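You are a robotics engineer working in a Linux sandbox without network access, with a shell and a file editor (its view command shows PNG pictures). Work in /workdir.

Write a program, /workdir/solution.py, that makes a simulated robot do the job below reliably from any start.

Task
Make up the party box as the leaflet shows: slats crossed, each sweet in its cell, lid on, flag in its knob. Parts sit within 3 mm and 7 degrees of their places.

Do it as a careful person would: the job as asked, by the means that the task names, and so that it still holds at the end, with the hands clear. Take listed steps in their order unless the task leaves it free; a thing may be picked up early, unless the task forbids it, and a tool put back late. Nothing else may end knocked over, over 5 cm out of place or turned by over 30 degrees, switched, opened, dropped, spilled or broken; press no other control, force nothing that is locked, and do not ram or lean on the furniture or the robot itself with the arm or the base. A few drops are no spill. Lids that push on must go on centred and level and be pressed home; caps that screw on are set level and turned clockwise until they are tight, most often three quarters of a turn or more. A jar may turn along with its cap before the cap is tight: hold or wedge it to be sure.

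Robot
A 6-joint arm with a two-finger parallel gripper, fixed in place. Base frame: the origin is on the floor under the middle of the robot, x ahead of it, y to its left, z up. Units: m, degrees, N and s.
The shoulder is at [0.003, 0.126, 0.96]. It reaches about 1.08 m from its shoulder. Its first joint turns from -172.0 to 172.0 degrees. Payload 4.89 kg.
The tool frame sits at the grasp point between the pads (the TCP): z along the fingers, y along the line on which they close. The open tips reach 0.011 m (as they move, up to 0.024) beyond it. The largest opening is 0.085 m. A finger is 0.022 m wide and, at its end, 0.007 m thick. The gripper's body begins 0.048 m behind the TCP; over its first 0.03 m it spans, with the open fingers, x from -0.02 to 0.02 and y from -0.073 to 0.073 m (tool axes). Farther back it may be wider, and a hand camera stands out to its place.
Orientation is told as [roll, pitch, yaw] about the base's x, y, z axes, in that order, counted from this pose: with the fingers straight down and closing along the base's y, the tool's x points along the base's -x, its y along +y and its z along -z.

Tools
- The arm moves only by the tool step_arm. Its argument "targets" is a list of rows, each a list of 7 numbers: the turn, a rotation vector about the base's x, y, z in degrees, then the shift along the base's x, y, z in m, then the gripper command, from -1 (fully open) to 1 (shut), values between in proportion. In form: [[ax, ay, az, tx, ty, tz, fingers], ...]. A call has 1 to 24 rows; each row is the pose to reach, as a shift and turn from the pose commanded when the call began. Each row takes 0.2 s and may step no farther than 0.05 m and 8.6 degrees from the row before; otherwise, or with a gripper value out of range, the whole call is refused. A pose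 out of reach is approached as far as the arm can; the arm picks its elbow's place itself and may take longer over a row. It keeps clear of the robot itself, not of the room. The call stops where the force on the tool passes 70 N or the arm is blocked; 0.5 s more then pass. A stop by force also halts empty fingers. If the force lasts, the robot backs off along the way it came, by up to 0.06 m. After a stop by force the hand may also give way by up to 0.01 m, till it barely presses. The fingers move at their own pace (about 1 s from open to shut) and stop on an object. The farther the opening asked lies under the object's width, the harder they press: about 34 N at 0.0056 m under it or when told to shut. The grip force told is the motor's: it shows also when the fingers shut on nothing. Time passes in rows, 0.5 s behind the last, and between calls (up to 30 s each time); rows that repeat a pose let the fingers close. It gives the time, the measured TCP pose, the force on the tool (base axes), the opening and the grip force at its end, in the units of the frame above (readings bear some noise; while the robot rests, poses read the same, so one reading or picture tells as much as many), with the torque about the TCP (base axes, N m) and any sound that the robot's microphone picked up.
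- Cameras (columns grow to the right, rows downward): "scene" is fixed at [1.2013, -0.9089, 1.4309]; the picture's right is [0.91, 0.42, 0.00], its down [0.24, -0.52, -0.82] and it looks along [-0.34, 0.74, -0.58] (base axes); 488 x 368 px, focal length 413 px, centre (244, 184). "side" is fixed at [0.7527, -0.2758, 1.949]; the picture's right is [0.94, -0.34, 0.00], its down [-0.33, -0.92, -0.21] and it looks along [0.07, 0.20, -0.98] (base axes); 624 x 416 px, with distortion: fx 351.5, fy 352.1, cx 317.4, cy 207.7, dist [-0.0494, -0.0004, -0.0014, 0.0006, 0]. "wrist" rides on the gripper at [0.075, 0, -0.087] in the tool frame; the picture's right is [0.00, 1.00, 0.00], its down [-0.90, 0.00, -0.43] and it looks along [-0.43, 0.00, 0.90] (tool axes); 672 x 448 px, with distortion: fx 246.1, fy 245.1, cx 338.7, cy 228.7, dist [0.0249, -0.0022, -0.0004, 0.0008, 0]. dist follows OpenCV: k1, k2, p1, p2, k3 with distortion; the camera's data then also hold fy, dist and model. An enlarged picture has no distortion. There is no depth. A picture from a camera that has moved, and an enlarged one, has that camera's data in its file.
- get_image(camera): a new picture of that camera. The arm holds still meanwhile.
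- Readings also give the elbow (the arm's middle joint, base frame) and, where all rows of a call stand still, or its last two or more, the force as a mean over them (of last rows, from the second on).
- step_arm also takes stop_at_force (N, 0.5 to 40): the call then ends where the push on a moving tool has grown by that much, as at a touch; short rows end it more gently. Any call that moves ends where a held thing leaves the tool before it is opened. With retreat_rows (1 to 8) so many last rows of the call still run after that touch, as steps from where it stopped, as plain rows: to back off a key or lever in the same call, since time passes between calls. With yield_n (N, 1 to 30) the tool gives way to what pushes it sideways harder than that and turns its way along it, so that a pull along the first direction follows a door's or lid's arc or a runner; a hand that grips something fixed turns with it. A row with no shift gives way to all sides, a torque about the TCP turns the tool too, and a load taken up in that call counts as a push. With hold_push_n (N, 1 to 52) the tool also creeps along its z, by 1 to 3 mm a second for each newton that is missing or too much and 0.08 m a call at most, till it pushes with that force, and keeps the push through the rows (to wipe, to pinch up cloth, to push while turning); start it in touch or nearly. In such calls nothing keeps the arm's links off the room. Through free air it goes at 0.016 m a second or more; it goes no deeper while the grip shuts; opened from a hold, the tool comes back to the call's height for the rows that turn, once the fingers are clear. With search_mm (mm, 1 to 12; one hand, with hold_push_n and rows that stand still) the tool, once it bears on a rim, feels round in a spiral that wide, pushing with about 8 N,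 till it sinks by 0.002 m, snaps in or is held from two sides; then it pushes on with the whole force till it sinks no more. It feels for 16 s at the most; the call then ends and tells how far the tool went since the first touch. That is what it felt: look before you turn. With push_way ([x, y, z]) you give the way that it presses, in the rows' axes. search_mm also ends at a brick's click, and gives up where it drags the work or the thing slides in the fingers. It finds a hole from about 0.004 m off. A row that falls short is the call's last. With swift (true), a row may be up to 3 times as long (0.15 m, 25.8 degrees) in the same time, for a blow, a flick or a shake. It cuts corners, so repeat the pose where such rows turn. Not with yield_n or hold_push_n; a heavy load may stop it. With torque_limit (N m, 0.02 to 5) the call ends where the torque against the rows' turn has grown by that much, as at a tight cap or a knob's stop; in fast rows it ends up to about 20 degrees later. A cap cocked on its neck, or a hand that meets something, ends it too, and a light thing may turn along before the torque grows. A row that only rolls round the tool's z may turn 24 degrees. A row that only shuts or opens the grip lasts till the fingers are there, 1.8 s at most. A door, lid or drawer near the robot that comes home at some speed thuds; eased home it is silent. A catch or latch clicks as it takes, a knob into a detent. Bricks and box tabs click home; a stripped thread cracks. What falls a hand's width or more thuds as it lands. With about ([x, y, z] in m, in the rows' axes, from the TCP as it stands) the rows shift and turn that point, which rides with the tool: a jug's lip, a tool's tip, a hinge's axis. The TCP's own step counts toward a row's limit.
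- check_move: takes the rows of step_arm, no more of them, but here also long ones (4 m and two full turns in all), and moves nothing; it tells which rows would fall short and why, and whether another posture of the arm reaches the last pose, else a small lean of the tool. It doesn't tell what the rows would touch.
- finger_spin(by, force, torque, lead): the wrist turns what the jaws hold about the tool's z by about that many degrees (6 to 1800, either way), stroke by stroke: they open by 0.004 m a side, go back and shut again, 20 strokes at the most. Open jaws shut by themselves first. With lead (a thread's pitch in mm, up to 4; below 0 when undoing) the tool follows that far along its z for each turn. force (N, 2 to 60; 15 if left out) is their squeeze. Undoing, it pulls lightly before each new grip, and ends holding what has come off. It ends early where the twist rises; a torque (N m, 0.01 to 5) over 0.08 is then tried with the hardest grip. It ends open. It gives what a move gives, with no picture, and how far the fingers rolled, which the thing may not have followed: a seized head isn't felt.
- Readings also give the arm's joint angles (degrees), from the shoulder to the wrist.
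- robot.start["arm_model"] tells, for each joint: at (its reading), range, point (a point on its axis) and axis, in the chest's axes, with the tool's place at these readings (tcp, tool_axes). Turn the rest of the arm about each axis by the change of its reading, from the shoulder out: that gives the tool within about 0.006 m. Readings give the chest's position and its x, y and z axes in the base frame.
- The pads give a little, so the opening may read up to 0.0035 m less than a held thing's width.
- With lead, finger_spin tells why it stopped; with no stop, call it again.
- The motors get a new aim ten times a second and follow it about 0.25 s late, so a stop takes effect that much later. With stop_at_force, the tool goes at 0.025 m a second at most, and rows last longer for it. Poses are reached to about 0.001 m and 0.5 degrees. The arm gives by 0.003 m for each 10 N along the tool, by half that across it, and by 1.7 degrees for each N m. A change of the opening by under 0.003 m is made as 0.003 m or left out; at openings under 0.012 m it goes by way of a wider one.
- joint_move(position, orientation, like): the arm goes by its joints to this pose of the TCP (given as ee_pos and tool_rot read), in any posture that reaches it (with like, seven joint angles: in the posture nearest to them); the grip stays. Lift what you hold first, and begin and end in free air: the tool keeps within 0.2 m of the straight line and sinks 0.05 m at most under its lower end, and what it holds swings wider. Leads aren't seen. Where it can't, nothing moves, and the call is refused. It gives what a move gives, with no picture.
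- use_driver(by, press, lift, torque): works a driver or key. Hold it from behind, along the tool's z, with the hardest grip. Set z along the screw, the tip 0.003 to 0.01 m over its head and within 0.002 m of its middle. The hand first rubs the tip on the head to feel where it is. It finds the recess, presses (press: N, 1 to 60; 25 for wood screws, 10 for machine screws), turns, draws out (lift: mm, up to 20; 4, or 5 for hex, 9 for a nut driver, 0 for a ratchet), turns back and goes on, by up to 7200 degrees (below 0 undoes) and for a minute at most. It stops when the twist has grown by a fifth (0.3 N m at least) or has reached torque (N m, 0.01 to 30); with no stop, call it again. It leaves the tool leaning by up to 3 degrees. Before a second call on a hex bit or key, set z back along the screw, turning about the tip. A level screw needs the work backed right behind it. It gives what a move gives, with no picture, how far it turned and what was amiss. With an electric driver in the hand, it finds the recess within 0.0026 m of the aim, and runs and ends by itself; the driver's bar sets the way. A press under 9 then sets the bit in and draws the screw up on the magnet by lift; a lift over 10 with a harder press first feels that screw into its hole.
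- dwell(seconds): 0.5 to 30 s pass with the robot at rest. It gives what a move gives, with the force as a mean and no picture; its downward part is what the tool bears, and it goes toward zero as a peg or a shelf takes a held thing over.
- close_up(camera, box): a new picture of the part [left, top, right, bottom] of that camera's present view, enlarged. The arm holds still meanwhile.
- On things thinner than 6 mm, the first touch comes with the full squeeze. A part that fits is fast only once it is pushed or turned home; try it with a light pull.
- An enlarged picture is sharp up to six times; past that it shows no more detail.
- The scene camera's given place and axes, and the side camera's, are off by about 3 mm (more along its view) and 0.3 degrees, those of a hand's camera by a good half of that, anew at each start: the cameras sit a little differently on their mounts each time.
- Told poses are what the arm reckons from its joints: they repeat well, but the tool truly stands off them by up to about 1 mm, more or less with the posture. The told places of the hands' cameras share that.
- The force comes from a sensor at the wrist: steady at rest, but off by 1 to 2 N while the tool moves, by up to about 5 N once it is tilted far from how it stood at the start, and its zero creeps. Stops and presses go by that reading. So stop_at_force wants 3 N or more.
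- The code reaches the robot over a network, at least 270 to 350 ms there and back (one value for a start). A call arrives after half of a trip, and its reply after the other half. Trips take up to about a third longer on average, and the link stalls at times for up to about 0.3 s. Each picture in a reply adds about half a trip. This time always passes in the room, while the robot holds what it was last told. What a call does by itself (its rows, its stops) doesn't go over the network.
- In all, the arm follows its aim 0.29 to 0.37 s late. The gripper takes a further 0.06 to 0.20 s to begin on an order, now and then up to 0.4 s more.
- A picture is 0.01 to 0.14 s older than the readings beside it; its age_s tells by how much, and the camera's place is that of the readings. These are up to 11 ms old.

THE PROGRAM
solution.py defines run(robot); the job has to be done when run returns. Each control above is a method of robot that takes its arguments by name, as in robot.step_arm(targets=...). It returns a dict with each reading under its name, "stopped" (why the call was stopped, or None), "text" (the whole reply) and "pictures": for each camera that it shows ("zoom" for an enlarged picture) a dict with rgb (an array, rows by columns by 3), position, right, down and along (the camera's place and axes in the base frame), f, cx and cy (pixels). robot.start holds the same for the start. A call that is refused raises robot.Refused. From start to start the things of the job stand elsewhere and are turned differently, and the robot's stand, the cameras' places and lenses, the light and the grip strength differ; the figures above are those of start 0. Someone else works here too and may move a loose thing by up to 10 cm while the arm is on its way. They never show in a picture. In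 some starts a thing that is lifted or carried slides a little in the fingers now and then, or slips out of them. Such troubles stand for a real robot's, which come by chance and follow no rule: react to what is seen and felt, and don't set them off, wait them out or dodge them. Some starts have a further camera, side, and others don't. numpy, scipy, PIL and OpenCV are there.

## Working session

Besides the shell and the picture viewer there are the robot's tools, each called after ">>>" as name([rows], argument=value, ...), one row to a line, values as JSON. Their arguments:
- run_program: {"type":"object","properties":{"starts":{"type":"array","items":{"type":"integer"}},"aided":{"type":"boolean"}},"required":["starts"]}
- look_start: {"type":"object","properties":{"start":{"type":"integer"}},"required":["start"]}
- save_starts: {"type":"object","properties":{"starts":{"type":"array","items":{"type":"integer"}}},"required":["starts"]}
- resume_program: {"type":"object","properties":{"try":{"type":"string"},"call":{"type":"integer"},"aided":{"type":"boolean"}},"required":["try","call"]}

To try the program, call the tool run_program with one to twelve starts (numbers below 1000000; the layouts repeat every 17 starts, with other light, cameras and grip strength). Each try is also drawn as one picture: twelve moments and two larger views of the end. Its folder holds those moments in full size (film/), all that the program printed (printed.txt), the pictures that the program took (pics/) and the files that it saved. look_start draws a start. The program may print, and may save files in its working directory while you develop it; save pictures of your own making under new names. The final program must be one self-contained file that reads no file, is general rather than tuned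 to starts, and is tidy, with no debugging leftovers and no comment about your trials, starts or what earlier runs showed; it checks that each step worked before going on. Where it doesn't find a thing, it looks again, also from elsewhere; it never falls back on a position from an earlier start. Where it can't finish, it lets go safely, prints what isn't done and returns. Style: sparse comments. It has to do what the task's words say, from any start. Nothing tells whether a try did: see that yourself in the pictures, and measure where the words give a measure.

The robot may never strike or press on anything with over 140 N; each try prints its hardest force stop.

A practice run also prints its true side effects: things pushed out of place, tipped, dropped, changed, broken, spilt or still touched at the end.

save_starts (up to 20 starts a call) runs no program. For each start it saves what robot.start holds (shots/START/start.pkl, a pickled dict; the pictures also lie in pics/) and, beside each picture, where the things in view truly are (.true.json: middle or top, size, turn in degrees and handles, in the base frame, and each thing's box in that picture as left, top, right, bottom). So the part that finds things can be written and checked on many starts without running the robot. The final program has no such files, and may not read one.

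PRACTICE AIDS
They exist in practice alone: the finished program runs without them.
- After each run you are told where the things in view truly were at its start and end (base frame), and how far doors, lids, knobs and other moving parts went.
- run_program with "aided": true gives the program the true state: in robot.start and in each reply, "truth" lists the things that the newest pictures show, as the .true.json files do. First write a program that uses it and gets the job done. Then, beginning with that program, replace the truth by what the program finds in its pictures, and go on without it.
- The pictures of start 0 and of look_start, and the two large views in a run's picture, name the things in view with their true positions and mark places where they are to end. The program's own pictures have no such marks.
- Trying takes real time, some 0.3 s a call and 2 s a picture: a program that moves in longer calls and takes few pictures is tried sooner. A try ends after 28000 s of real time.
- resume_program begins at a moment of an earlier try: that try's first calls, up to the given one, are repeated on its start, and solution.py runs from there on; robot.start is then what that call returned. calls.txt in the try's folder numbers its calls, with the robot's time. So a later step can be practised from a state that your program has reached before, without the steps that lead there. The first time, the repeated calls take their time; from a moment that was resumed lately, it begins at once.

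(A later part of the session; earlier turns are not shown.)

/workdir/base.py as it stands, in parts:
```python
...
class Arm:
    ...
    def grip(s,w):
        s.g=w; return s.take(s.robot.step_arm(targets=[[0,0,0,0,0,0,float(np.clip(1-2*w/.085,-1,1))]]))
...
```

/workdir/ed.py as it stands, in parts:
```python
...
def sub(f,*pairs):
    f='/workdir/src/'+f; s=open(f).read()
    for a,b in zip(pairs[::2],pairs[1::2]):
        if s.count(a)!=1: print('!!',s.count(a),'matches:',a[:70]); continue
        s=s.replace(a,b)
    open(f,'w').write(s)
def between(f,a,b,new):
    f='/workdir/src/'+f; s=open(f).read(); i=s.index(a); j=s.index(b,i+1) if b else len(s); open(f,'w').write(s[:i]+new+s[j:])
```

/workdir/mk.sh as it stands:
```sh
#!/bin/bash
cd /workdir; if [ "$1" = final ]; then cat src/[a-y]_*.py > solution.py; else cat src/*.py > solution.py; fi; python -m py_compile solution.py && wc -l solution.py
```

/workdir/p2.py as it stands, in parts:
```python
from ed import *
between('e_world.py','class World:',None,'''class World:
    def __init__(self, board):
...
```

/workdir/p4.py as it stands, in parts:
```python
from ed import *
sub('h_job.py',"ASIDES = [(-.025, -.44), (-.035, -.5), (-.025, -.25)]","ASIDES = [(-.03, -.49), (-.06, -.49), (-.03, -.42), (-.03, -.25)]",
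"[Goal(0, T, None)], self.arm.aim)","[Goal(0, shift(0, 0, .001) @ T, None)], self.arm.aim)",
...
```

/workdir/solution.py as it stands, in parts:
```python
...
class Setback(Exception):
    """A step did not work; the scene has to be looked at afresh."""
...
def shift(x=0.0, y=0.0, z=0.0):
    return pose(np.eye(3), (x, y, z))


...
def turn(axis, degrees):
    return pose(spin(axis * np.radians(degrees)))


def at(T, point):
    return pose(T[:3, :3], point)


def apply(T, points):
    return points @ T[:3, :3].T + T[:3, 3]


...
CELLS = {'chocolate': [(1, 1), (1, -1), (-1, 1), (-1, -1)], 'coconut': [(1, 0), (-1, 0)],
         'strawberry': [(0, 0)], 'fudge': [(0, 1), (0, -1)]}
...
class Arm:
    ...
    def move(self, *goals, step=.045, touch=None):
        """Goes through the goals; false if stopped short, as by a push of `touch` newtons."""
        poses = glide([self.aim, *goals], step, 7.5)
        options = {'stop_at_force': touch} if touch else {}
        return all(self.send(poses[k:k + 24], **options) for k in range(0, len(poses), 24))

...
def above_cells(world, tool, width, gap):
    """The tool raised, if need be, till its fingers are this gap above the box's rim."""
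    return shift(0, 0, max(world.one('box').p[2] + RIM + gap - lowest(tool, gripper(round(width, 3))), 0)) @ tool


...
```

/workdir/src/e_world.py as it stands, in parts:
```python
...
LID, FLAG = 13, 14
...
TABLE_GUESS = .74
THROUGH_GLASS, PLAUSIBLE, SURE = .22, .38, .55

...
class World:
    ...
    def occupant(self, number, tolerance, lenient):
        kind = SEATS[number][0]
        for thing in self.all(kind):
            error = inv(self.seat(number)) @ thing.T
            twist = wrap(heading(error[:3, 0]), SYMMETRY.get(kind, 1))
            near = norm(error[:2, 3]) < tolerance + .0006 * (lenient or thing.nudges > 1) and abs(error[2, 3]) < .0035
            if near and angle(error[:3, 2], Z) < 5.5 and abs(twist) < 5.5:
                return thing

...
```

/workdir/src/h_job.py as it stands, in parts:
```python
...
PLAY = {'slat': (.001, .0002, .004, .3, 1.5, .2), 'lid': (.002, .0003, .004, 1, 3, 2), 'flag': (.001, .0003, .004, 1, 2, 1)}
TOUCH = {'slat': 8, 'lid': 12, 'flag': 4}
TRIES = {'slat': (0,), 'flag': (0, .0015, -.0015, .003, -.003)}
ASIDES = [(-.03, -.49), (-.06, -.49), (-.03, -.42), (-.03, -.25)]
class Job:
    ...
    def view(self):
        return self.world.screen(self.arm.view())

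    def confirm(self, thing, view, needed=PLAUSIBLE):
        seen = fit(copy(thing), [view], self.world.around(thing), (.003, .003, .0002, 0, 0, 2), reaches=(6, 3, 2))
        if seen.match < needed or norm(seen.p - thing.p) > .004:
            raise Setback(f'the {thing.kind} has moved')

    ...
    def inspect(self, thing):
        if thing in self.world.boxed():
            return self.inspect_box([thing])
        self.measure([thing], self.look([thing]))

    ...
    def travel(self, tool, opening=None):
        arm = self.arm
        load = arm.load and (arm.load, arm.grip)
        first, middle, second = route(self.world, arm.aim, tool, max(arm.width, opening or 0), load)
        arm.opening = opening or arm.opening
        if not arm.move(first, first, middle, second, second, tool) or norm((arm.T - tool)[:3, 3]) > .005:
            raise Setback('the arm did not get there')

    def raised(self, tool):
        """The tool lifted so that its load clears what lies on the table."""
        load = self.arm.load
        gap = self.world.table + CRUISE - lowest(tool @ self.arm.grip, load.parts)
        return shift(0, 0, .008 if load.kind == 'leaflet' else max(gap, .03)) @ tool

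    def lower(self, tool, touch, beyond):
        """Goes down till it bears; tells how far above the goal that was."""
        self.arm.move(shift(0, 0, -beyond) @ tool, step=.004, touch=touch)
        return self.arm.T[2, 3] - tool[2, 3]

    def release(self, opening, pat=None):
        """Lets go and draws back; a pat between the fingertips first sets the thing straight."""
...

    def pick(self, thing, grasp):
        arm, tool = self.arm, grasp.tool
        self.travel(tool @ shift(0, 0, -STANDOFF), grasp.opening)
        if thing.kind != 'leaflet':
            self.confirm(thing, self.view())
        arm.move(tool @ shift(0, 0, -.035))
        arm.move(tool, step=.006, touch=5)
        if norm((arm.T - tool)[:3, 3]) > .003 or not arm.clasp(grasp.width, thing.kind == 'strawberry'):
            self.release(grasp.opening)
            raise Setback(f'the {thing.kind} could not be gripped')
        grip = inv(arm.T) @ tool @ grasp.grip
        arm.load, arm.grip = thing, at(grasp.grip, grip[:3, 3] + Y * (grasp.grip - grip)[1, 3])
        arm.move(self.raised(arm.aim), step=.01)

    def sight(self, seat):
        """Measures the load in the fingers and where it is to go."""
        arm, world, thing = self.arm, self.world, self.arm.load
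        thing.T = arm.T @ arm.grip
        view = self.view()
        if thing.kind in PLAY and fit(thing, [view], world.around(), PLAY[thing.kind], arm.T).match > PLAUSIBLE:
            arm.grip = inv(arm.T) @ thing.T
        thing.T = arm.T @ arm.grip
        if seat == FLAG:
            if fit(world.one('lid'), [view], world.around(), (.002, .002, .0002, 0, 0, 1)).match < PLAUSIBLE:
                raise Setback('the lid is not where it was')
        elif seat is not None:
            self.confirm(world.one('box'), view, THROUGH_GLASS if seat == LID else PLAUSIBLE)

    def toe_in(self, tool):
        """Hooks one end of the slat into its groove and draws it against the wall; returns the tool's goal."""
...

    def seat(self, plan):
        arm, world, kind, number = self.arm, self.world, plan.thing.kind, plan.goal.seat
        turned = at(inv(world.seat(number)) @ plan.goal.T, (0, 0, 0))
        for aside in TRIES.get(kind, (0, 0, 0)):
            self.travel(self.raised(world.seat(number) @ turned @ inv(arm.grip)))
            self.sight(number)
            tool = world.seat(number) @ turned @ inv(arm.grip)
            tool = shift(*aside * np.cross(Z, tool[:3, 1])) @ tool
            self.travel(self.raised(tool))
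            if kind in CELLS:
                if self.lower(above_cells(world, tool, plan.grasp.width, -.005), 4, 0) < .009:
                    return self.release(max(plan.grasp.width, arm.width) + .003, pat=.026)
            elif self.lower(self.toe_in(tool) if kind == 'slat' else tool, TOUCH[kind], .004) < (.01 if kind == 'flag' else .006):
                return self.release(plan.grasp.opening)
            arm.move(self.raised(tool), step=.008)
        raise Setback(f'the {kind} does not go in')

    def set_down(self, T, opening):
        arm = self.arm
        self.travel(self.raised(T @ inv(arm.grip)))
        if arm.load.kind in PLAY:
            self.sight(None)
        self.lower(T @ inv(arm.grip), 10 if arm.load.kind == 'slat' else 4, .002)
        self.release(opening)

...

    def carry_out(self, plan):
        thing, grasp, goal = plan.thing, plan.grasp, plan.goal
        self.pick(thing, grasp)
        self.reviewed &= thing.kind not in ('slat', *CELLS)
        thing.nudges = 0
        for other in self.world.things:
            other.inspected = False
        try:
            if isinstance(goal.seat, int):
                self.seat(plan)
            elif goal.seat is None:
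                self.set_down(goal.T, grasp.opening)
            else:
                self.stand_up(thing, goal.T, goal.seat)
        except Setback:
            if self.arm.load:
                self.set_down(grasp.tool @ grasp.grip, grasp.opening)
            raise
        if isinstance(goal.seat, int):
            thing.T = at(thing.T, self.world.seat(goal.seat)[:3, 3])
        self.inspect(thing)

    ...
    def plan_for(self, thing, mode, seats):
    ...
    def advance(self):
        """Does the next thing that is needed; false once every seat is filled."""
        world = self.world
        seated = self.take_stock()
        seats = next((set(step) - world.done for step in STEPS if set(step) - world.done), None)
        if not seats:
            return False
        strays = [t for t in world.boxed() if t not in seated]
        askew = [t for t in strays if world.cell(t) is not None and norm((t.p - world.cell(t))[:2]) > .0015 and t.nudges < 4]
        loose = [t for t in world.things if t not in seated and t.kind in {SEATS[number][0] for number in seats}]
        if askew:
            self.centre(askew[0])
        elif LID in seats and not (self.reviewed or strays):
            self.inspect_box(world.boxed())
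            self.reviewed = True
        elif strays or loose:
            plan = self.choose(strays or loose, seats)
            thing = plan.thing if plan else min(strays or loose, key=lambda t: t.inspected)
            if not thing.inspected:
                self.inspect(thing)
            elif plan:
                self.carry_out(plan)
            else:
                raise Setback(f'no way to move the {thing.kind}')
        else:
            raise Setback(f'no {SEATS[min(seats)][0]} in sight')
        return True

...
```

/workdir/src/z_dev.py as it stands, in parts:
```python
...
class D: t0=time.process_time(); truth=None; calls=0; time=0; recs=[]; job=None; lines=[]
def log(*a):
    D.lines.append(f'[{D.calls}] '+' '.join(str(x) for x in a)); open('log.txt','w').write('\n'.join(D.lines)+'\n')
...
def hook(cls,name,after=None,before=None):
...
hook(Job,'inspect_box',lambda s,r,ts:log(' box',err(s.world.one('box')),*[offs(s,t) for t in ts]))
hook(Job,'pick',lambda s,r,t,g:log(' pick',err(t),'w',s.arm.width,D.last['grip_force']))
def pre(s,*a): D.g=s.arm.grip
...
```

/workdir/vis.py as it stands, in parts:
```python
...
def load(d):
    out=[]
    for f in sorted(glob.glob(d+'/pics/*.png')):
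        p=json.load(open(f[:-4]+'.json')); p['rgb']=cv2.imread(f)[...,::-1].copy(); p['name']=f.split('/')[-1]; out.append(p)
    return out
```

```bash
cd /workdir; cat src/c_view.py src/d_fit.py; cat x4.py res.py ed.py lg.sh
```

```text
# ---------------------------------------------------------------- pictures

SHADES = [
    ('grey', (8, 8, 8), (73, 72, 68), (205, 205, 199)),
    ('white', (110, 108, 98), (206, 207, 196), (254, 254, 254)),
    ('teal', (35, 55, 50), (83, 124, 116), (125, 175, 166), (188, 241, 238)),
    ('wood', (48, 33, 13), (114, 92, 53), (167, 142, 93), (214, 194, 140), (250, 235, 190)),
    ('wood', (100, 70, 30), (160, 124, 70), (220, 184, 122)),
    ('wood', (140, 128, 98), (235, 224, 190)),
    ('fudge', (80, 48, 16), (157, 114, 56), (211, 170, 94), (251, 210, 128)),
    ('dark', (8, 3, 1), (29, 16, 9), (50, 35, 29), (87, 70, 63)),
    ('yellow', (49, 30, 2), (111, 79, 10), (175, 147, 43), (244, 229, 100), (254, 250, 140)),
    ('yellow', (30, 24, 4), (74, 62, 19), (160, 140, 55)),
    ('yellow', (100, 75, 2), (200, 170, 20)),
    ('blue', (2, 12, 33), (7, 32, 75), (40, 80, 145), (80, 130, 200)),
    ('blue', (20, 30, 55), (60, 85, 125)),
    ('red', (26, 2, 0), (72, 21, 15), (150, 55, 45)),
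    ('red', (81, 7, 4), (148, 28, 20), (211, 53, 42)),
    ('pink', (112, 60, 67), (200, 132, 152), (232, 174, 194), (254, 225, 245)),
    ('green', (6, 44, 16), (36, 98, 41), (60, 150, 70)),
    ('orange', (116, 50, 8), (189, 90, 30), (240, 130, 45)),
]
MOUNT = pose(spin(Y * np.radians(-25.48)) @ np.array([Y, -X, Z]).T, (.075, 0, -.0877))


def tone(rgb):
    r, g, b = np.log(np.array(rgb, np.float32) + 12).T
    return np.stack([r - g, b - g, (r + g + b) / 3], -1)


@lru_cache(maxsize=None)
def palette():
    """For every colour name, its probability over a 64 x 64 x 64 grid of RGB values."""
    grid = tone(255 * ((np.indices((64, 64, 64)).reshape(3, -1).T + .5) / 64) ** 2)
    odds = {}
    for name, *shades in SHADES:
        for a, b in zip(tone(shades[:-1]), tone(shades[1:])):
            nearest = a + np.clip((grid[:, 2:] - a[2]) / (b[2] - a[2]), 0, 1) * (b - a)
            spread = .04 + .08 * norm(nearest[:, :2], axis=1)
            miss = (norm((grid - nearest)[:, :2], axis=1) / spread) ** 2 + ((grid - nearest)[:, 2] / .15) ** 2
            odds[name] = np.maximum(odds.get(name, 0), (1 + miss / 6) ** -4)
    total = sum(odds.values()) + .003
    return {name: (value / total).astype(np.float32) for name, value in odds.items()}


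class View:
    def __init__(self, picture, T=None, fixtures=()):
        """T is the camera's pose; fixtures are the things that ride with the camera."""
        self.rgb, self.fixtures = picture['rgb'], list(fixtures)
        self.image = cv2.GaussianBlur(self.rgb.astype(np.float32), (0, 0), .7)
        self.T = pose(np.array([picture[k] for k in ('right', 'down', 'along')]).T, picture['position']) if T is None else T
        self.f = np.array([picture['f'], picture.get('fy', picture['f'])])
        self.centre = np.array([picture['cx'], picture['cy']]) - .5
        self.dist = np.array(picture.get('dist', np.zeros(5)), float)
        self.size = np.array(self.rgb.shape[1::-1])
        self.index = np.minimum(64 * np.sqrt(self.image / 255), 63).astype(np.int32) @ [4096, 64, 1]
        self.maps = {}
        self.open = 1 - self.cover(self.fixtures)
        self.open[[0, -1]] = self.open[:, [0, -1]] = 0

    def map(self, colours):
        """For each pixel, the probability that it shows one of these colours."""
        if colours not in self.maps:
            self.maps[colours] = sum(self.plain(name) if name in ('white', 'paper') else palette()[name][self.index]
                                     for name in colours)
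        return self.maps[colours]

    def plain(self, name):
        """White that is smooth or bright, unlike the speckled table."""
        grey, white = self.image.mean(2), palette()['white'][self.index]
        mean = cv2.blur(grey, (7, 7))
        rough = cv2.erode(np.sqrt(np.maximum(cv2.blur(grey * grey, (7, 7)) - mean ** 2, 0)) / (mean + 10), np.ones((9, 9)))
        if name == 'paper':
            return np.clip(1.5 - rough / .02, 0, 1) * np.clip(4 * white - .8, 0, 1)
        bright = cv2.dilate(cv2.erode(grey, np.ones((5, 5))), np.ones((7, 7)))
        return np.minimum(1.5 * white, 1) * np.clip(np.maximum(1.6 - rough / .03, (bright - 170) / 30), .1, 1)

    def blank(self, cloth):
        """Leaves out the yellow regions that belong to this cloth."""
        count, labels = cv2.connectedComponents(cv2.dilate((self.map(('yellow',)) > .3).astype(np.uint8), np.ones((5, 5))))
        share = np.bincount(labels.ravel(), self.cover([cloth]).ravel()) / np.bincount(labels.ravel())
        self.open[(share > .3)[labels] & (labels > 0)] = 0

    def without(self, things):
        view = copy(self)
        view.open = self.open & (1 - cv2.dilate(self.cover(things), np.ones((5, 5))))
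        return view

    def cell(self, pixels):
        column, row = np.moveaxis(np.clip(pixels + .5, 0, self.size - 1).astype(int), -1, 0)
        return row, column

    @property
    def eye(self):
        return self.T[:3, 3]

    def project(self, points):
        c = (points - self.eye) @ self.T[:3, :3]
        depth = np.maximum(c[..., 2], 1e-3)
        a, b = np.clip(c[..., 0] / depth, -2.5, 2.5), np.clip(c[..., 1] / depth, -2.5, 2.5)
        k1, k2, p1, p2 = self.dist[:4]
        r = a * a + b * b
        k = 1 + r * (k1 + k2 * r) + 2 * (p1 * b + p2 * a)
        return np.stack([a * k + p2 * r, b * k + p1 * r], -1) * self.f + self.centre

    def rays(self, pixels):
        K = np.array([[self.f[0], 0, self.centre[0]], [0, self.f[1], self.centre[1]], [0, 0, 1]])
        flat = cv2.undistortPoints(np.array(pixels, float)[:, None], K, self.dist)[:, 0]
        return np.c_[flat, np.ones(len(flat))] @ self.T[:3, :3].T

    def cover(self, things):
        """Mask of the pixels that these things take up."""
        mask = np.zeros(self.rgb.shape[:2], np.uint8)
        for thing in things:
            for part in thing.parts:
                points = apply(thing.T, part.beads)
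                points = points[(points - self.eye) @ self.T[:3, 2] > .005]
                if part.colours and len(points):
                    cv2.fillConvexPoly(mask, cv2.convexHull(self.project(points).round().astype(np.int32)), 1)
        return mask

    def screened(self, points, things, own=None):
        """Which points lie behind these things, or before a part of the same colour as their own."""
        rays = points - self.eye
        hidden = np.zeros(len(points), bool)
        for thing in things:
            middle = apply(thing.T, thing.middle) - self.eye
            near = norm(np.cross(unit(rays), middle), axis=1) < thing.radius
            if near.any():
                eye, local = apply(inv(thing.T), self.eye), rays[near] @ thing.T[:3, :3]
                for part in thing.parts:
                    if part.colours and part is not own:
                        alike = own is not None and set(own.colours + own.contents) & set(part.colours + part.contents)
                        hidden[near] |= part.entry(eye, local) < (np.inf if alike else .999)
        return hidden

    def seek(self, pixels, normals, reach, inside):
        """Along each normal, the strongest edge at which the map `inside` falls off: its place and strength."""
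        steps = np.arange(-reach - 3, reach + 3.01, .5)
        line = (pixels[:, None] + steps[:, None] * normals[:, None]).astype(np.float32)
        colour, within = (cv2.remap(image, line[..., 0], line[..., 1], cv2.INTER_LINEAR, borderMode=cv2.BORDER_REPLICATE)
                          for image in (self.image, inside))
        slope = norm(colour[:, 2:] - colour[:, :-2], axis=2)
        peak = (slope[:, 3:-3] >= slope[:, 2:-4]) & (slope[:, 3:-3] >= slope[:, 4:-2])
        fall = np.maximum(within[:, :-8], within[:, 2:-6]) - within[:, 8:]
        strength = peak * np.clip(fall, 0, .6) / .6 * np.minimum(slope[:, 3:-3], 25) ** .5
        rows = np.arange(len(pixels))
        k = np.argmax(strength * np.exp(-.5 * (steps[4:-4] / reach) ** 2), 1)
        a, b, c = (slope[rows, k + i] for i in (2, 3, 4))
        offset = steps[k + 4] + .25 * np.clip((a - c) / np.minimum(a - 2 * b + c, -1e-6), -2, 2)
        return pixels + offset[:, None] * normals, strength[rows, k]


# ---------------------------------------------------------------- finding and measuring things

def solve(residuals, x, scale):
    """Robust least squares over parameters that each have a unit prior about zero."""
    count = len(x)
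    for _ in range(4):
        r = residuals(x)
        J = np.stack([(residuals(x + 1e-3 * e) - r) / 1e-3 for e in np.eye(count)], 1)
        weighted = J.T / (1 + (r / scale) ** 2)
        x = x - np.linalg.solve(weighted @ J + np.eye(count), weighted @ r + x)
    return x


def edges(view, thing, others, reach):
    """Matches the thing's visible outline to the picture."""
    eye, found = apply(inv(thing.T), view.eye), []
    for part in thing.parts:
        if not part.colours:
            continue
        local, outward = part.outline(eye, 3 / view.f[0])
        points = apply(thing.T, local)
        beside = points + outward @ thing.T[:3, :3].T * norm(local - eye, axis=1)[:, None] * 1.5 / view.f[0]
        pixels = view.project(points)
        normals = unit(view.project(beside) - pixels)
        seen = view.open[view.cell(pixels + 2 * normals)] & view.open[view.cell(pixels - 2 * normals)] > 0
        seen[seen] = ~view.screened(beside[seen], [thing, *others], part)
        if seen.any():
            hits, strength = view.seek(pixels[seen], normals[seen], reach, view.map(part.colours + part.contents))
            found.append(np.c_[local[seen], hits, normals[seen], strength > 1])
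    return np.vstack(found) if found else np.zeros((0, 8))


def misfit(view, T, found):
    return ((view.project(apply(T, found[:, :3])) - found[:, 3:5]) * found[:, 5:7]).sum(1)


def fit(thing, views, others=(), slack=(.01, .01, .01, 15, 15, 15), axes=None, reaches=(6, 4, 2, 2), blur=.35):
    """Refines the thing's pose from edges; slack is the doubt in m and degrees along and about the axes."""
    others = [o for o in others if o is not thing]
    frame = at(np.eye(4) if axes is None else axes, apply(thing.T, thing.middle))
    rest, slack = inv(frame) @ thing.T, np.append(slack[:3], np.radians(slack[3:]))

    def moved(x):
        return frame @ pose(spin(x[3:6] * slack[3:]), x[:3] * slack[:3]) @ rest

    def residuals(x):
        """The last parameter lets blur swell or shrink the outline."""
        return np.concatenate([misfit(v, moved(x), h) for v, h in zip(views, hits)]) + blur * x[6]

    x = np.zeros(7)
    for reach in reaches:
        found = [edges(view, thing, others, reach) for view in views]
        hits = [f[f[:, 7] > 0] for f in found]
        x = solve(residuals, x, reach / 4)
        thing.T = moved(x)
    good = np.sum(abs(residuals(x)) < 1.5)
    thing.match = np.sqrt(good / (sum(map(len, found)) + 5) * likeness(thing.kind, thing.T[None], views, [thing, *others])[0])
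    return thing


@lru_cache(maxsize=None)
def skin(kind):
    """Surface points and normals of a shape, grouped by colour."""
    groups = {}
    for part in SHAPES[kind]:
        if part.colours:
            points, normals = part.scatter(int(60 + 1e5 * part.hull.area))
            bare = np.all([other.distance(points + 5e-4 * normals) > 0 for other in SHAPES[kind]], axis=0)
            bare &= (normals[:, 2] < .99) | (not part.contents)
            groups.setdefault(part.colours, []).append(np.c_[points, normals][bare])
    return [(colours, RNG.permutation(np.vstack(rows))) for colours, rows in groups.items()]


def likeness(kind, poses, views, screens=None, count=150):
    """How well the pictures show the shape's colours at each of these poses, from 0 to 1."""
    logs, weights = [], []
    for colours, rows in skin(kind):
        points, normals = spread(poses, rows[:count, :3]), rows[:count, 3:] @ poses[:, :3, :3].transpose(0, 2, 1)
        total = np.full(len(poses), .05 * points.shape[1])
        shown = .1 * total
        for view in views:
            cell = view.cell(view.project(points))
            weight = np.maximum((normals * unit(view.eye - points)).sum(2), 0) * view.open[cell]
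            if screens:
                weight[0] *= ~view.screened(points[0] + 5e-4 * normals[0], screens)
            shown += (weight * view.map(colours)[cell]).sum(1)
            total += weight.sum(1)
        logs.append(np.log(shown / total + .03))
        weights.append(total / points.shape[1])
    return np.exp(np.average(logs, axis=0, weights=weights))


def jolt(poses, kind, size, floor):
    """Randomly disturbed copies of the poses, kept above the floor."""
    shape = Thing(kind, np.eye(4))
    count = len(poses)
    arms = np.array([np.delete(shape.high - shape.low, k).max() / 2 for k in range(3)])
    doubt = size * RNG.normal(size=(count, 6)) * (RNG.random((count, 6)) < RNG.uniform(.2, .8, (count, 1)))
    if kind in LEVEL_KINDS:
        doubt *= (3, 3, 0, 0, 0, 1)
    out = poses.copy()
    out[:, :3, :3] = poses[:, :3, :3] @ Rotation.from_rotvec(doubt[:, 3:] / arms * 1.5).as_matrix()
    out[:, :3, 3] += np.einsum('nij,nj->ni', poses[:, :3, :3], doubt[:, :3]) + (poses - out)[:, :3, :3] @ shape.middle
    lowest = (out[:, 2, :3] @ shape.corners.T).min(1) + out[:, 2, 3]
    out[:, 2, 3] += np.maximum(floor(out[:, :3, 3]) - .002 - lowest, 0)
    return out


def climb(kind, T, views, floor, sizes=(.012, .008, .005, .003, .002, .001)):
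    for size in sizes:
        poses = np.concatenate([T[None], jolt(np.repeat(T[None], 150, 0), kind, size, floor)])
        T = poses[np.argmax(likeness(kind, poses, views, count=400 if kind in LEVEL_KINDS else 80))]
    return T


def calibrated(view, tool):
    """The camera's true mount, from the edges of the open fingers' pads (bright side to dark side)."""
    rows = []
    for s in (-1, 1):
        for a, b, normal in (((.011, .0493, -.0228), (.011, .0493, -.0068), Y), ((.011, .04425, -.0228), (.011, .04425, .0032), -Y),
                             ((-.005, .04269, .0112), (.005, .04269, .0112), -Z), ((-.011, .04269, -.0148), (-.011, .04269, .0032), X)):
            rows += [np.r_[p, np.subtract(b, a), normal] * np.tile((1, s, 1), 3) for p in np.linspace(a, b, 14)]
    points, along, across = np.split(np.array(rows), 3, axis=1)
    view.T = tool @ MOUNT

    def error(x):
        return MOUNT @ pose(spin(.002 * x[3:]), .002 * x[:3]) @ inv(MOUNT)

    x = np.zeros(6)
    for reach in (15, 9, 5, 3):
        pixels, ahead, beside = (view.project(apply(tool @ error(x), points + 1e-4 * d)) for d in (0, along, across))
        normals = unit(ahead - pixels)[:, ::-1] * (1, -1)
        normals *= np.sign(((beside - pixels) * normals).sum(1))[:, None]
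        hits, strength = view.seek(pixels, normals, reach, view.image.mean(2) / 40)
        found = np.c_[points, hits, normals][strength > 1]
        x = solve(lambda x: misfit(view, tool @ error(x), found), x, reach / 4)
    return inv(error(x)) @ MOUNT, np.sum(abs(misfit(view, tool @ error(x), found)) < 1.5) / len(points)


def run(robot):
    J=Job(Proxy(robot)); A=J.arm; W=J.world; f=W.one('flag'); J.confirm=lambda *a:0
    def res(tag):
        J.inspect(f); E=inv(W.seat(14))@f.T
        log('RES',tag,'got tip',(E[:2,3]*1000).round(1),'lean',np.degrees(E[:2,2]).round(1),'mid',(apply(E,f.middle)[:2]*1000).round(1)); return E
    def now():
        E=inv(W.seat(14))@A.T@A.grip; return f'{(E[:3,3]*1000).round(1)}{np.degrees(E[:2,2]).round(1)}'
    def tr():
        A.view(); T=D.truth['things'] if isinstance(D.truth,dict) else D.truth
        return [o['tilt'] for o in T if 'flag' in o['name']]
    J.inspect(f); L0=W.one('lid').p.copy()
    for k in range(16):
        try:
            plan=J.choose([f],{FLAG}); J.pick(f,plan.grasp)
            u=turn(Z,90*k)[:3,0]; a,th=((.0013,1.3),(.002,1.))[k//8]
            turned=at(inv(W.seat(14))@plan.goal.T,(0,0,0))
            J.travel(J.raised(W.seat(14)@turned@inv(A.grip))); J.sight(14)
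            tool=W.seat(14)@turned@inv(A.grip); J.travel(J.raised(tool))
            A.move(shift(0,0,.002)@tool,step=.0015,touch=6); o=[]
            if A.T[2,3]-tool[2,3]<.008:
                goal=W.seat(14)@shift(*a*u)@turn(np.cross(Z,u),th)@turned@inv(A.grip)
                A.move(shift(0,0,.0015)@goal,shift(0,0,.0015)@goal,shift(0,0,-.001)@goal,step=.001); o=[now()]
            F2=D.last['ft_force']; t=tr(); A.load=None; A.fingers(.019); t+=tr(); J.robot.dwell(seconds=3); t+=tr()
            A.move(shift(0,0,.05)@A.aim,step=.012); t+=tr(); f.T=W.seat(14)@turn(np.cross(Z,u),2)
            E=res(f'{k} aim{u[:2].round(0)} {o[0]} {F2} {t} lid{((W.one("lid").p-L0)*1000).round(1)[:2]}')
        except Setback: J.back_off(); f.T=W.seat(14); J.inspect(f)
    pickle.dump(D.recs,open('recs.pkl','wb'))
# res.py RUN CALL [extra.py]: builds solution.py that starts with the world recorded at/before that call
import sys,pickle,base64,glob
run,call=sys.argv[1],int(sys.argv[2])
R=[r for r in pickle.load(open(f'/workdir/runs/{run}/recs.pkl','rb')) if r['call']<=call][-1]
print('state of call',R['call'])
src=''.join(open(f).read() for f in sorted(glob.glob('/workdir/src/*.py')))
src+=f'''
import base64
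R0=pickle.loads(base64.b64decode({base64.b64encode(pickle.dumps(R))!r}))
_init2=Job.__init__
def init2(s,r):
    _init2(s,r); W=s.world=World(Thing('board',R0['board'])); W.done=set(R0['done']); s.home=R0['home']; s.arm.mount=R0['mount']; s.surveys=1; s.reviewed=13 in W.done
    for k,T,n in R0['things']: t=Thing(k,T); t.notches=n; t.match=.7; W.things.append(t)
    W.fixed=[Thing(k,T,[Part(c,'yellow')] if k=='cloth' else None) for k,T,c in R0['fixed']]
    D.truth=R0['truth']; D.calls={call}
Job.__init__=init2
_survey=Job.survey
def survey2(s):
    if getattr(s,'once',0): return _survey(s)
    s.once=1
Job.survey=survey2
'''
for f in sys.argv[3:]: src+=open(f).read()
open('/workdir/solution.py','w').write(src)
import sys
def sub(f,*pairs):
    f='/workdir/src/'+f; s=open(f).read()
    for a,b in zip(pairs[::2],pairs[1::2]):
        if s.count(a)!=1: print('!!',s.count(a),'matches:',a[:70]); continue
        s=s.replace(a,b)
    open(f,'w').write(s)
def between(f,a,b,new):
    f='/workdir/src/'+f; s=open(f).read(); i=s.index(a); j=s.index(b,i+1) if b else len(s); open(f,'w').write(s[:i]+new+s[j:])
#!/bin/bash
# compact log: lg.sh RUN [pattern to drop]
grep -v "^  \|^Trace\|^$\|^During\|run_path" /workdir/runs/$1/log.txt | grep -v "${2:-pick \(slat\|cho\|coc\|fud\|str\)\|sight \(cho\|coc\|fud\|str\)\|insp \(cho\|coc\|fud\|str\).* t0/0}" | sed 's/ t0\/0//g; s/box box/box/; s/ off\([0-9]*\):0.0,0.0,0.0 TRUE[^ ]* [^ ]*/ S\1/g; s/ tilt -*0,-*0//; s/ w0.0[0-9]* c/ c/' | cut -c1-${3:-190}
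```

```bash
cd /workdir; ls runs | tail -12; grep RES runs/031*/log.txt | cut -c1-230; grep RES runs/030*/log.txt | cut -c1-230
```

```text
021_start12
021_start3
022_start0
023_start0
024_start0
025_start0
026_start0
027_start0
028_start0
029_start0
030_start0
031_start0
[416] RES 0 aim[1. 0.] [ 1.1  0.  -0.9][1.2 0.4] [-0.6, -1.2, 0.7] [1, 1, 1, 1] lid[-0.1  0.1] got tip [0.2 0.3] lean [1.4 0.4] mid [1.2 0.6]
[439] RES 1 aim[0. 1.] [ 0.8  1.2 -0.8][-0.4  1.1] [0.6, -0.8, -0.1] [1, 5, 5, 5] lid[-0.2  1. ] got tip [ 0.7 -0.3] lean [-2.2  3.9] mid [-0.9  2.5]
[462] RES 2 aim[-1.  0.] [-1.8 -0.1 -1. ][-1.2  0.1] [-0.1, -0.3, 2.0] [2, 2, 2, 2] lid[-1.2  1.1] got tip [-0.3  0. ] lean [-1.4  0.3] mid [-1.3  0.3]
[485] RES 3 aim[-0. -1.] [ 0.  -1.2 -1. ][ 0.1 -1.3] [-0.2, -0.7, 0.5] [1, 5, 5, 5] lid[-1.3  0. ] got tip [0.6 0.7] lean [-2.5 -4.1] mid [-1.2 -2.3]
[508] RES 4 aim[ 1. -0.] [ 1.3 -0.4 -0.8][1.1 0.2] [-0.8, -0.9, 0.3] [1, 5, 5, 5] lid[-0.7 -0.2] got tip [-0.3 -0.4] lean [3.3 3.2] mid [2.2 2. ]
[531] RES 5 aim[0. 1.] [-0.1  1.1 -0.5][0.1 1.4] [1.7, -0.1, 0.9] [2, 2, 2, 2] lid[-0.9  0.2] got tip [0.2 0.1] lean [-0.3  2. ] mid [0.  1.6]
[554] RES 6 aim[-1.  0.] [-1.4 -0.3 -0.9][-1.4  0.1] [-0.3, 0.1, 1.7] [1, 1, 1, 1] lid[-1.6  0.1] got tip [-0.4 -0.3] lean [-1.1  0.2] mid [-1.3 -0.1]
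[577] RES 7 aim[-0. -1.] [-0.5 -1.1 -0.7][ 0.  -1.2] [-1.2, 0.1, 0.9] [1, 1, 1, 1] lid[-1.6 -1.4] got tip [-0.3 -0.1] lean [-0.3 -1.3] mid [-0.6 -1.1]
[600] RES 8 aim[ 1. -0.] [ 2.  -0.4 -0.8][0.8 0.3] [0.0, -0.8, 0.7] [1, 5, 5, 5] lid[-1.1 -1.4] got tip [-0.3  0.4] lean [ 4.  -2.7] mid [ 2.7 -1.6]
[623] RES 9 aim[0. 1.] [ 0.8  1.  -1. ][-0.4  1.3] [0.4, -0.2, -0.2] [2, 5, 5, 5] lid[-0.9  0.3] got tip [ 0.7 -0.4] lean [-4.1  2.9] mid [-2.4  1.7]
[658] RES 11 aim[ 0. -1.] [ 0.3 -1.9 -0.5][ 0.1 -1. ] [-0.4, -0.9, 0.6] [1, 5, 5, 5] lid[-1.5  1.2] got tip [-0.5  1.6] lean [ 1.9 -4.7] mid [ 0.9 -1.9]
[681] RES 12 aim[ 1. -0.] [ 0.7  0.2 -1. ][1.1 0. ] [1.1, -2.2, 1.2] [1, 5, 5, 5] lid[0.3 0.5] got tip [-0.5 -0.3] lean [4.5 1.8] mid [2.8 1. ]
[704] RES 13 aim[-0.  1.] [ 0.7  1.9 -0.9][-0.1  0.7] [0.0, -0.7, 2.0] [1, 0, 0, 0] lid[-0.   1.2] got tip [0.2 0.4] lean [ 0.4 -0.1] mid [0.5 0.3]
[727] RES 14 aim[-1.  0.] [-2.1 -0.2 -0.6][-0.9  0.1] [0.4, -0.1, 0.5] [1, 2, 2, 2] lid[-1.9  1.1] got tip [-0.1  0.2] lean [-1.3 -1.3] mid [-1.1 -0.8]
[750] RES 15 aim[ 0. -1.] [-0.3 -2.3 -1. ][ 0.1 -0.8] [-0.2, -0.6, 2.3] [1, 5, 5, 5] lid[-1.7 -0.8] got tip [-0.8  1. ] lean [ 2.3 -4.6] mid [ 0.9 -2.4]
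[411] RES 0 aim[1. 0.] [ 0.7  0.3 -0.2][ 1.2 -0.1] [0.4, -1.1, 0.6] lid[-0.3  0. ] got tip [-0.8  0.1] lean [ 4.9 -1.9] mid [ 2.9 -1.3]
```

```bash
cd /workdir; cat > /tmp/e.py <<'EOF'
import sys; sys.path.insert(0,'/workdir')
from ed import *
sub('e_world.py','THROUGH_GLASS, PLAUSIBLE','FAINT, PLAUSIBLE')
sub('h_job.py',
"THROUGH_GLASS if seat == LID","FAINT if seat == LID",
"TOUCH = {'slat': 8, 'lid': 12, 'flag': 4}\n","",
"""    def pick(self, thing, grasp):
        arm, tool = self.arm, grasp.tool
""","""    def grip(self, thing, grasp):
        arm, tool = self.arm, grasp.tool
""",
"self.confirm(thing, self.view())","self.confirm(thing, self.view(), FAINT if thing.kind == 'flag' else PLAUSIBLE)",
"""        arm.move(self.raised(arm.aim), step=.01)

    def sight""","""
    def sight""",
"""        self.pick(thing, grasp)
""","""        self.grip(thing, grasp)
        self.arm.move(self.raised(self.arm.aim), step=.01)
""",
"""    def seat(self, plan):
""",'''    def plant(self, tool):
        """Lowers the flag into the knob and rests it on the hole's side, where friction keeps it nearly upright."""
        arm, seat = self.arm, self.world.seat(FLAG)
        arm.move(shift(0, 0, .002) @ tool, step=.0015, touch=6)
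        if arm.T[2, 3] - tool[2, 3] > .008:
            return False
        side = 1 if arm.load.nudges % 3 == 2 else -1
        tool = seat @ shift(.0013 * side) @ turn(Y, 1.3 * side) @ inv(seat) @ tool
        arm.move(*(shift(0, 0, z) @ tool for z in (.0015, .0015, -.001)), step=.001)
        return True

    def seat(self, plan):
''',
"""            elif self.lower(self.toe_in(tool) if kind == 'slat' else tool, TOUCH[kind], .004) < (.01 if kind == 'flag' else .006):
""","""            elif self.plant(tool) if kind == 'flag' else \\
                    self.lower(*((self.toe_in(tool), 8) if kind == 'slat' else (tool, 12)), .004) < .006:
""",
"""    def carry_out(self, plan):
""",'''    def straighten(self, flag):
        """Takes hold of the flag where it leans in the knob and plants it anew."""
        flag.nudges += 1
        plan = self.plan_for(flag, 'seat', {FLAG})
        if plan:
            self.grip(flag, plan.grasp)
            self.sight(None)
            self.plant(plan.goal.T @ inv(self.arm.grip))
            self.release(plan.grasp.opening)
            self.inspect(flag)

    def carry_out(self, plan):
''',
"""        if not seats:
            return False
""","""        if not seats:
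            flag = seated[FLAG]
            leaning = norm(apply(inv(world.seat(FLAG)) @ flag.T, flag.middle)[:2]) > .0022 and flag.nudges < 6
            if leaning:
                self.straighten(flag)
            return leaning
""")
sub('z_dev.py',"hook(Job,'pick',","hook(Job,'straighten',before=lambda s,t:log('== straighten T%.1f'%t.tilt))\nhook(Job,'plant',lambda s,r,t:log(' plant',r,D.last['ft_force']))\nhook(Job,'grip',")
EOF
python /tmp/e.py; sed -i 's/angle(error\[:3, 2\], Z) < 5.5 and abs(twist) < 5.5/angle(error[:3, 2], Z) < 6 and abs(twist) < 5.5/' src/e_world.py; ./mk.sh; python -c "import runpy; runpy.run_path('solution.py')"; grep -n "THROUGH\|TOUCH\|\.pick(" src/*
```

```text
1686 solution.py
```

```bash
cd /workdir; cat > /tmp/e.py <<'EOF'
import sys; sys.path.insert(0,'/workdir')
from ed import *
between('h_job.py',"    def seat(self, plan):","    def set_down(",'''    def insert(self, tool, width):
        """Lowers the load into its seat; false if it bears too soon."""
        kind = self.arm.load.kind
        if kind == 'slat':
            return self.lower(self.toe_in(tool), 8, .004) < .006
        if kind == 'lid':
            return self.lower(tool, 12, .004) < .006
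        if kind == 'flag':
            return self.plant(tool)
        return self.lower(above_cells(self.world, tool, width, -.005), 4, 0) < .009

    def seat(self, plan):
        arm, world, kind, number = self.arm, self.world, plan.thing.kind, plan.goal.seat
        turned = at(inv(world.seat(number)) @ plan.goal.T, (0, 0, 0))
        for aside in TRIES.get(kind, (0, 0, 0)):
            self.travel(self.raised(world.seat(number) @ turned @ inv(arm.grip)))
            self.sight(number)
            tool = world.seat(number) @ turned @ inv(arm.grip)
            tool = shift(*aside * np.cross(Z, tool[:3, 1])) @ tool
            self.travel(self.raised(tool))
            if not self.insert(tool, plan.grasp.width):
                arm.move(self.raised(tool), step=.008)
            elif kind in CELLS:
                return self.release(max(plan.grasp.width, arm.width) + .003, pat=.026)
            else:
                return self.release(plan.grasp.opening)
        raise Setback(f'the {kind} does not go in')

''')
EOF
python /tmp/e.py; ./mk.sh; python -c "import runpy; runpy.run_path('solution.py')"
```

```text
1696 solution.py
```

>>> run_program(starts=[0,3,10,12], aided=true)

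```text
start 0: the program ran to its end; ended at 1230 s after 453 calls; force stops 0; side effects: none; picture: runs/032_start0/film.png
truly, at the start (base frame, m): divider slat middle [0.76, 0.165, 0.764], turned 180.0 degrees; divider slat middle [0.76, 0.205, 0.764], turned 180.0 degrees; divider slat middle [0.76, 0.245, 0.764], turned 180.0 degrees; divider slat middle [0.76, 0.285, 0.764], turned 180.0 degrees; chocolate sweet middle [0.996, -0.081, 0.756], turned -71.0 degrees; chocolate sweet middle [0.668, -0.059, 0.769], turned 89.0 degrees; chocolate sweet middle [0.833, 0.082, 0.769], turned -92.0 degrees; chocolate sweet middle [0.889, -0.318, 0.769], turned -67.0 degrees; coconut sweet middle [0.905, 0.088, 0.769], turned -165.0 degrees; coconut sweet middle [0.682, 0.006, 0.769], turned -168.0 degrees; peanut fudge middle [0.754, 0.017, 0.768], turned 59.0 degrees; peanut fudge middle [0.641, 0.125, 0.768], turned -5.0 degrees; strawberry sweet middle [0.767, 0.08, 0.769], turned -91.0 degrees; window lid middle [0.764, -0.491, 0.785], turned 87.0 degrees; little flag middle [0.71, -0.293, 0.794], turned 90.0 degrees; yellow t-shirt middle [0.512, 0.246, 0.772], its own corners (two of the hem, then the upper outer ends) [[0.591, 0.25, 0.741], [0.519, 0.242, 0.741], [0.463, 0.344, 0.741], [0.567, 0.169, 0.741]], the middle of its top edge [0.428, 0.269, 0.745], 20% lying open
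truly, at the end (base frame, m): divider slat middle [0.853, -0.13, 0.77], turned -90.0 degrees; divider slat middle [0.796, -0.13, 0.77], turned 90.0 degrees; divider slat middle [0.913, 0.222, 0.756], turned 161.0 degrees; divider slat middle [0.824, -0.102, 0.77], turned -180.0 degrees; chocolate sweet middle [0.996, -0.081, 0.756], turned -71.0 degrees; chocolate sweet middle [0.668, -0.059, 0.769], turned 89.0 degrees; chocolate sweet middle [0.833, 0.082, 0.769], turned -92.0 degrees; chocolate sweet middle [0.889, -0.318, 0.769], turned -67.0 degrees; coconut sweet middle [0.905, 0.088, 0.769], turned -165.0 degrees; coconut sweet middle [0.682, 0.006, 0.769], turned -168.0 degrees; peanut fudge middle [0.754, 0.017, 0.768], turned 59.0 degrees; peanut fudge middle [0.641, 0.125, 0.768], turned -5.0 degrees; strawberry sweet middle [0.767, 0.08, 0.769], turned -91.0 degrees; window lid middle [0.764, -0.491, 0.785], turned 87.0 degrees; little flag middle [0.71, -0.294, 0.794], turned 90.0 degrees; sweets box middle [0.825, -0.13, 0.768], turned 90.0 degrees
Starting over from what is there: the slat could not be gripped
Starting over from what is there: the slat could not be gripped
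Starting over from what is there: the slat could not be gripped
Starting over from what is there: the slat could not be gripped
Starting over from what is there: the slat could not be gripped
Starting over from what is there: the slat could not be gripped
Starting over from what is there: the slat could not be gripped
Starting over from what is there: the slat could not be gripped
Starting over from what is there: the slat could not be gripped
Starting over from what is there: the slat could not be gripped

start 3: the program ran to its end; ended at 908 s after 386 calls; force stops 0; side effects: none; picture: runs/032_start3/film.png
truly, at the start (base frame, m): divider slat middle [0.76, 0.165, 0.764], turned 180.0 degrees; divider slat middle [0.76, 0.205, 0.764], turned 180.0 degrees; divider slat middle [0.76, 0.245, 0.764], turned 180.0 degrees; divider slat middle [0.76, 0.285, 0.764], turned 180.0 degrees; chocolate sweet middle [0.76, -0.262, 0.769], turned -98.0 degrees; chocolate sweet middle [0.749, 0.349, 0.757], turned 173.0 degrees; chocolate sweet middle [0.68, 0.025, 0.769], turned 90.0 degrees; chocolate sweet middle [0.891, 0.018, 0.769], turned -48.0 degrees; coconut sweet middle [0.97, 0.053, 0.757], turned 156.0 degrees; coconut sweet middle [0.75, 0.025, 0.769], turned 90.0 degrees; peanut fudge middle [0.82, 0.025, 0.768], turned 90.0 degrees; peanut fudge middle [0.647, 0.107, 0.768], turned 126.0 degrees; strawberry sweet middle [0.75, 0.095, 0.769], turned 90.0 degrees; window lid middle [0.834, -0.464, 0.785], turned 64.0 degrees; little flag middle [0.71, -0.293, 0.794], turned 90.0 degrees; sweets leaflet middle [0.51, -0.13, 0.873], turned 90.0 degrees
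truly, at the end (base frame, m): divider slat middle [0.856, -0.13, 0.77], turned -90.0 degrees; divider slat middle [0.799, -0.13, 0.77], turned 90.0 degrees; divider slat middle [0.828, -0.158, 0.77], turned -180.0 degrees; divider slat middle [0.828, -0.101, 0.77], turned -180.0 degrees; chocolate sweet middle [0.884, -0.186, 0.775], turned -78.0 degrees; chocolate sweet middle [0.771, -0.074, 0.775], turned 156.0 degrees; chocolate sweet middle [0.884, -0.073, 0.775], turned 97.0 degrees; chocolate sweet middle [0.771, -0.186, 0.775], turned -56.0 degrees; coconut sweet middle [0.773, -0.13, 0.775], turned 145.0 degrees; coconut sweet middle [0.884, -0.129, 0.775], turned 118.0 degrees; peanut fudge middle [0.828, -0.186, 0.774], turned 65.0 degrees; peanut fudge middle [0.828, -0.073, 0.774], turned 118.0 degrees; strawberry sweet middle [0.828, -0.13, 0.775], turned 71.0 degrees; window lid middle [0.827, -0.13, 0.791], turned 90.0 degrees; little flag middle [0.828, -0.132, 0.849], turned 89.0 degrees; sweets box middle [0.828, -0.13, 0.768], turned 90.0 degrees
The party box is made up.

start 10: the program ran to its end; ended at 1025 s after 426 calls; force stops 0; side effects: none; picture: runs/032_start10/film.png
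truly, at the start (base frame, m): divider slat middle [0.71, 0.115, 0.764], turned -180.0 degrees; divider slat middle [0.71, 0.155, 0.764], turned -180.0 degrees; divider slat middle [0.71, 0.195, 0.764], turned -180.0 degrees; divider slat middle [0.71, 0.235, 0.764], turned -180.0 degrees; chocolate sweet middle [0.918, -0.167, 0.757], turned -135.0 degrees; chocolate sweet middle [0.588, -0.09, 0.769], turned 1.0 degrees; chocolate sweet middle [0.63, -0.025, 0.769], turned 90.0 degrees; chocolate sweet middle [0.84, -0.43, 0.769], turned -66.0 degrees; coconut sweet middle [0.918, -0.009, 0.757], turned 50.0 degrees; coconut sweet middle [0.616, 0.029, 0.769], turned 6.0 degrees; peanut fudge middle [0.723, -0.037, 0.768], turned 121.0 degrees; peanut fudge middle [0.698, 0.074, 0.768], turned -67.0 degrees; strawberry sweet middle [0.742, 0.288, 0.757], turned 59.0 degrees; window lid middle [0.654, -0.542, 0.785], turned 39.0 degrees; little flag middle [0.66, -0.342, 0.794], turned 90.0 degrees; sweets leaflet middle [0.459, -0.18, 0.873], turned 90.0 degrees
truly, at the end (base frame, m): divider slat middle [0.748, -0.178, 0.77], turned -90.0 degrees; divider slat middle [0.804, -0.178, 0.77], turned -90.0 degrees; divider slat middle [0.775, -0.206, 0.77], turned 180.0 degrees; divider slat middle [0.776, -0.15, 0.77], turned 180.0 degrees; chocolate sweet middle [0.72, -0.234, 0.775], turned -137.0 degrees; chocolate sweet middle [0.832, -0.234, 0.775], turned -16.0 degrees; chocolate sweet middle [0.832, -0.122, 0.775], turned 79.0 degrees; chocolate sweet middle [0.72, -0.122, 0.775], turned -102.0 degrees; coconut sweet middle [0.833, -0.178, 0.775], turned 56.0 degrees; coconut sweet middle [0.72, -0.177, 0.775], turned -11.0 degrees; peanut fudge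 middle [0.776, -0.234, 0.774], turned 124.0 degrees; peanut fudge middle [0.776, -0.123, 0.774], turned -60.0 degrees; strawberry sweet middle [0.776, -0.178, 0.775], turned 69.0 degrees; window lid middle [0.776, -0.179, 0.791], turned 0.0 degrees; little flag middle [0.776, -0.181, 0.849], turned 90.0 degrees; sweets box middle [0.776, -0.178, 0.768], turned 90.0 degrees
Starting over from what is there: the chocolate is not where it was
The party box is made up.

start 12: the program ran to its end; ended at 1196 s after 507 calls; force stops 0; side effects: none; picture: runs/032_start12/film.png
truly, at the start (base frame, m): divider slat middle [0.86, 0.165, 0.764], turned -180.0 degrees; divider slat middle [0.86, 0.205, 0.764], turned -180.0 degrees; divider slat middle [0.86, 0.245, 0.764], turned -180.0 degrees; divider slat middle [0.86, 0.285, 0.764], turned -180.0 degrees; chocolate sweet middle [1.072, -0.046, 0.757], turned 99.0 degrees; chocolate sweet middle [0.908, 0.125, 0.769], turned 101.0 degrees; chocolate sweet middle [0.78, -0.045, 0.769], turned 29.0 degrees; chocolate sweet middle [1.002, -0.422, 0.769], turned -39.0 degrees; coconut sweet middle [1.094, 0.044, 0.757], turned 166.0 degrees; coconut sweet middle [0.864, 0.024, 0.769], turned 125.0 degrees; peanut fudge middle [0.92, 0.025, 0.768], turned 90.0 degrees; peanut fudge middle [0.748, 0.102, 0.768], turned -143.0 degrees; strawberry sweet middle [0.85, 0.095, 0.769], turned 90.0 degrees; window lid middle [0.85, -0.45, 0.785], turned 90.0 degrees; little flag middle [0.81, -0.292, 0.794], turned 90.0 degrees; sweets leaflet middle [0.61, -0.13, 0.873], turned 90.0 degrees
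truly, at the end (base frame, m): divider slat middle [0.899, -0.131, 0.77], turned -90.0 degrees; divider slat middle [0.955, -0.131, 0.77], turned 90.0 degrees; divider slat middle [0.928, -0.103, 0.77], turned 180.0 degrees; divider slat middle [0.927, -0.159, 0.77], turned 180.0 degrees; chocolate sweet middle [0.982, -0.188, 0.775], turned 92.0 degrees; chocolate sweet middle [0.872, -0.187, 0.775], turned 124.0 degrees; chocolate sweet middle [0.872, -0.074, 0.775], turned 43.0 degrees; chocolate sweet middle [0.984, -0.075, 0.775], turned 12.0 degrees; coconut sweet middle [0.984, -0.131, 0.775], turned -85.0 degrees; coconut sweet middle [0.872, -0.13, 0.775], turned 124.0 degrees; peanut fudge middle [0.928, -0.187, 0.774], turned 80.0 degrees; peanut fudge middle [0.928, -0.075, 0.774], turned -158.0 degrees; strawberry sweet middle [0.927, -0.131, 0.775], turned 116.0 degrees; window lid middle [0.929, -0.132, 0.791], turned 90.0 degrees; little flag middle [0.929, -0.134, 0.849], turned 90.0 degrees; sweets leaflet middle [0.608, -0.132, 0.873], turned 90.0 degrees
Starting over from what is there: it slipped out of the fingers
The party box is made up.
```

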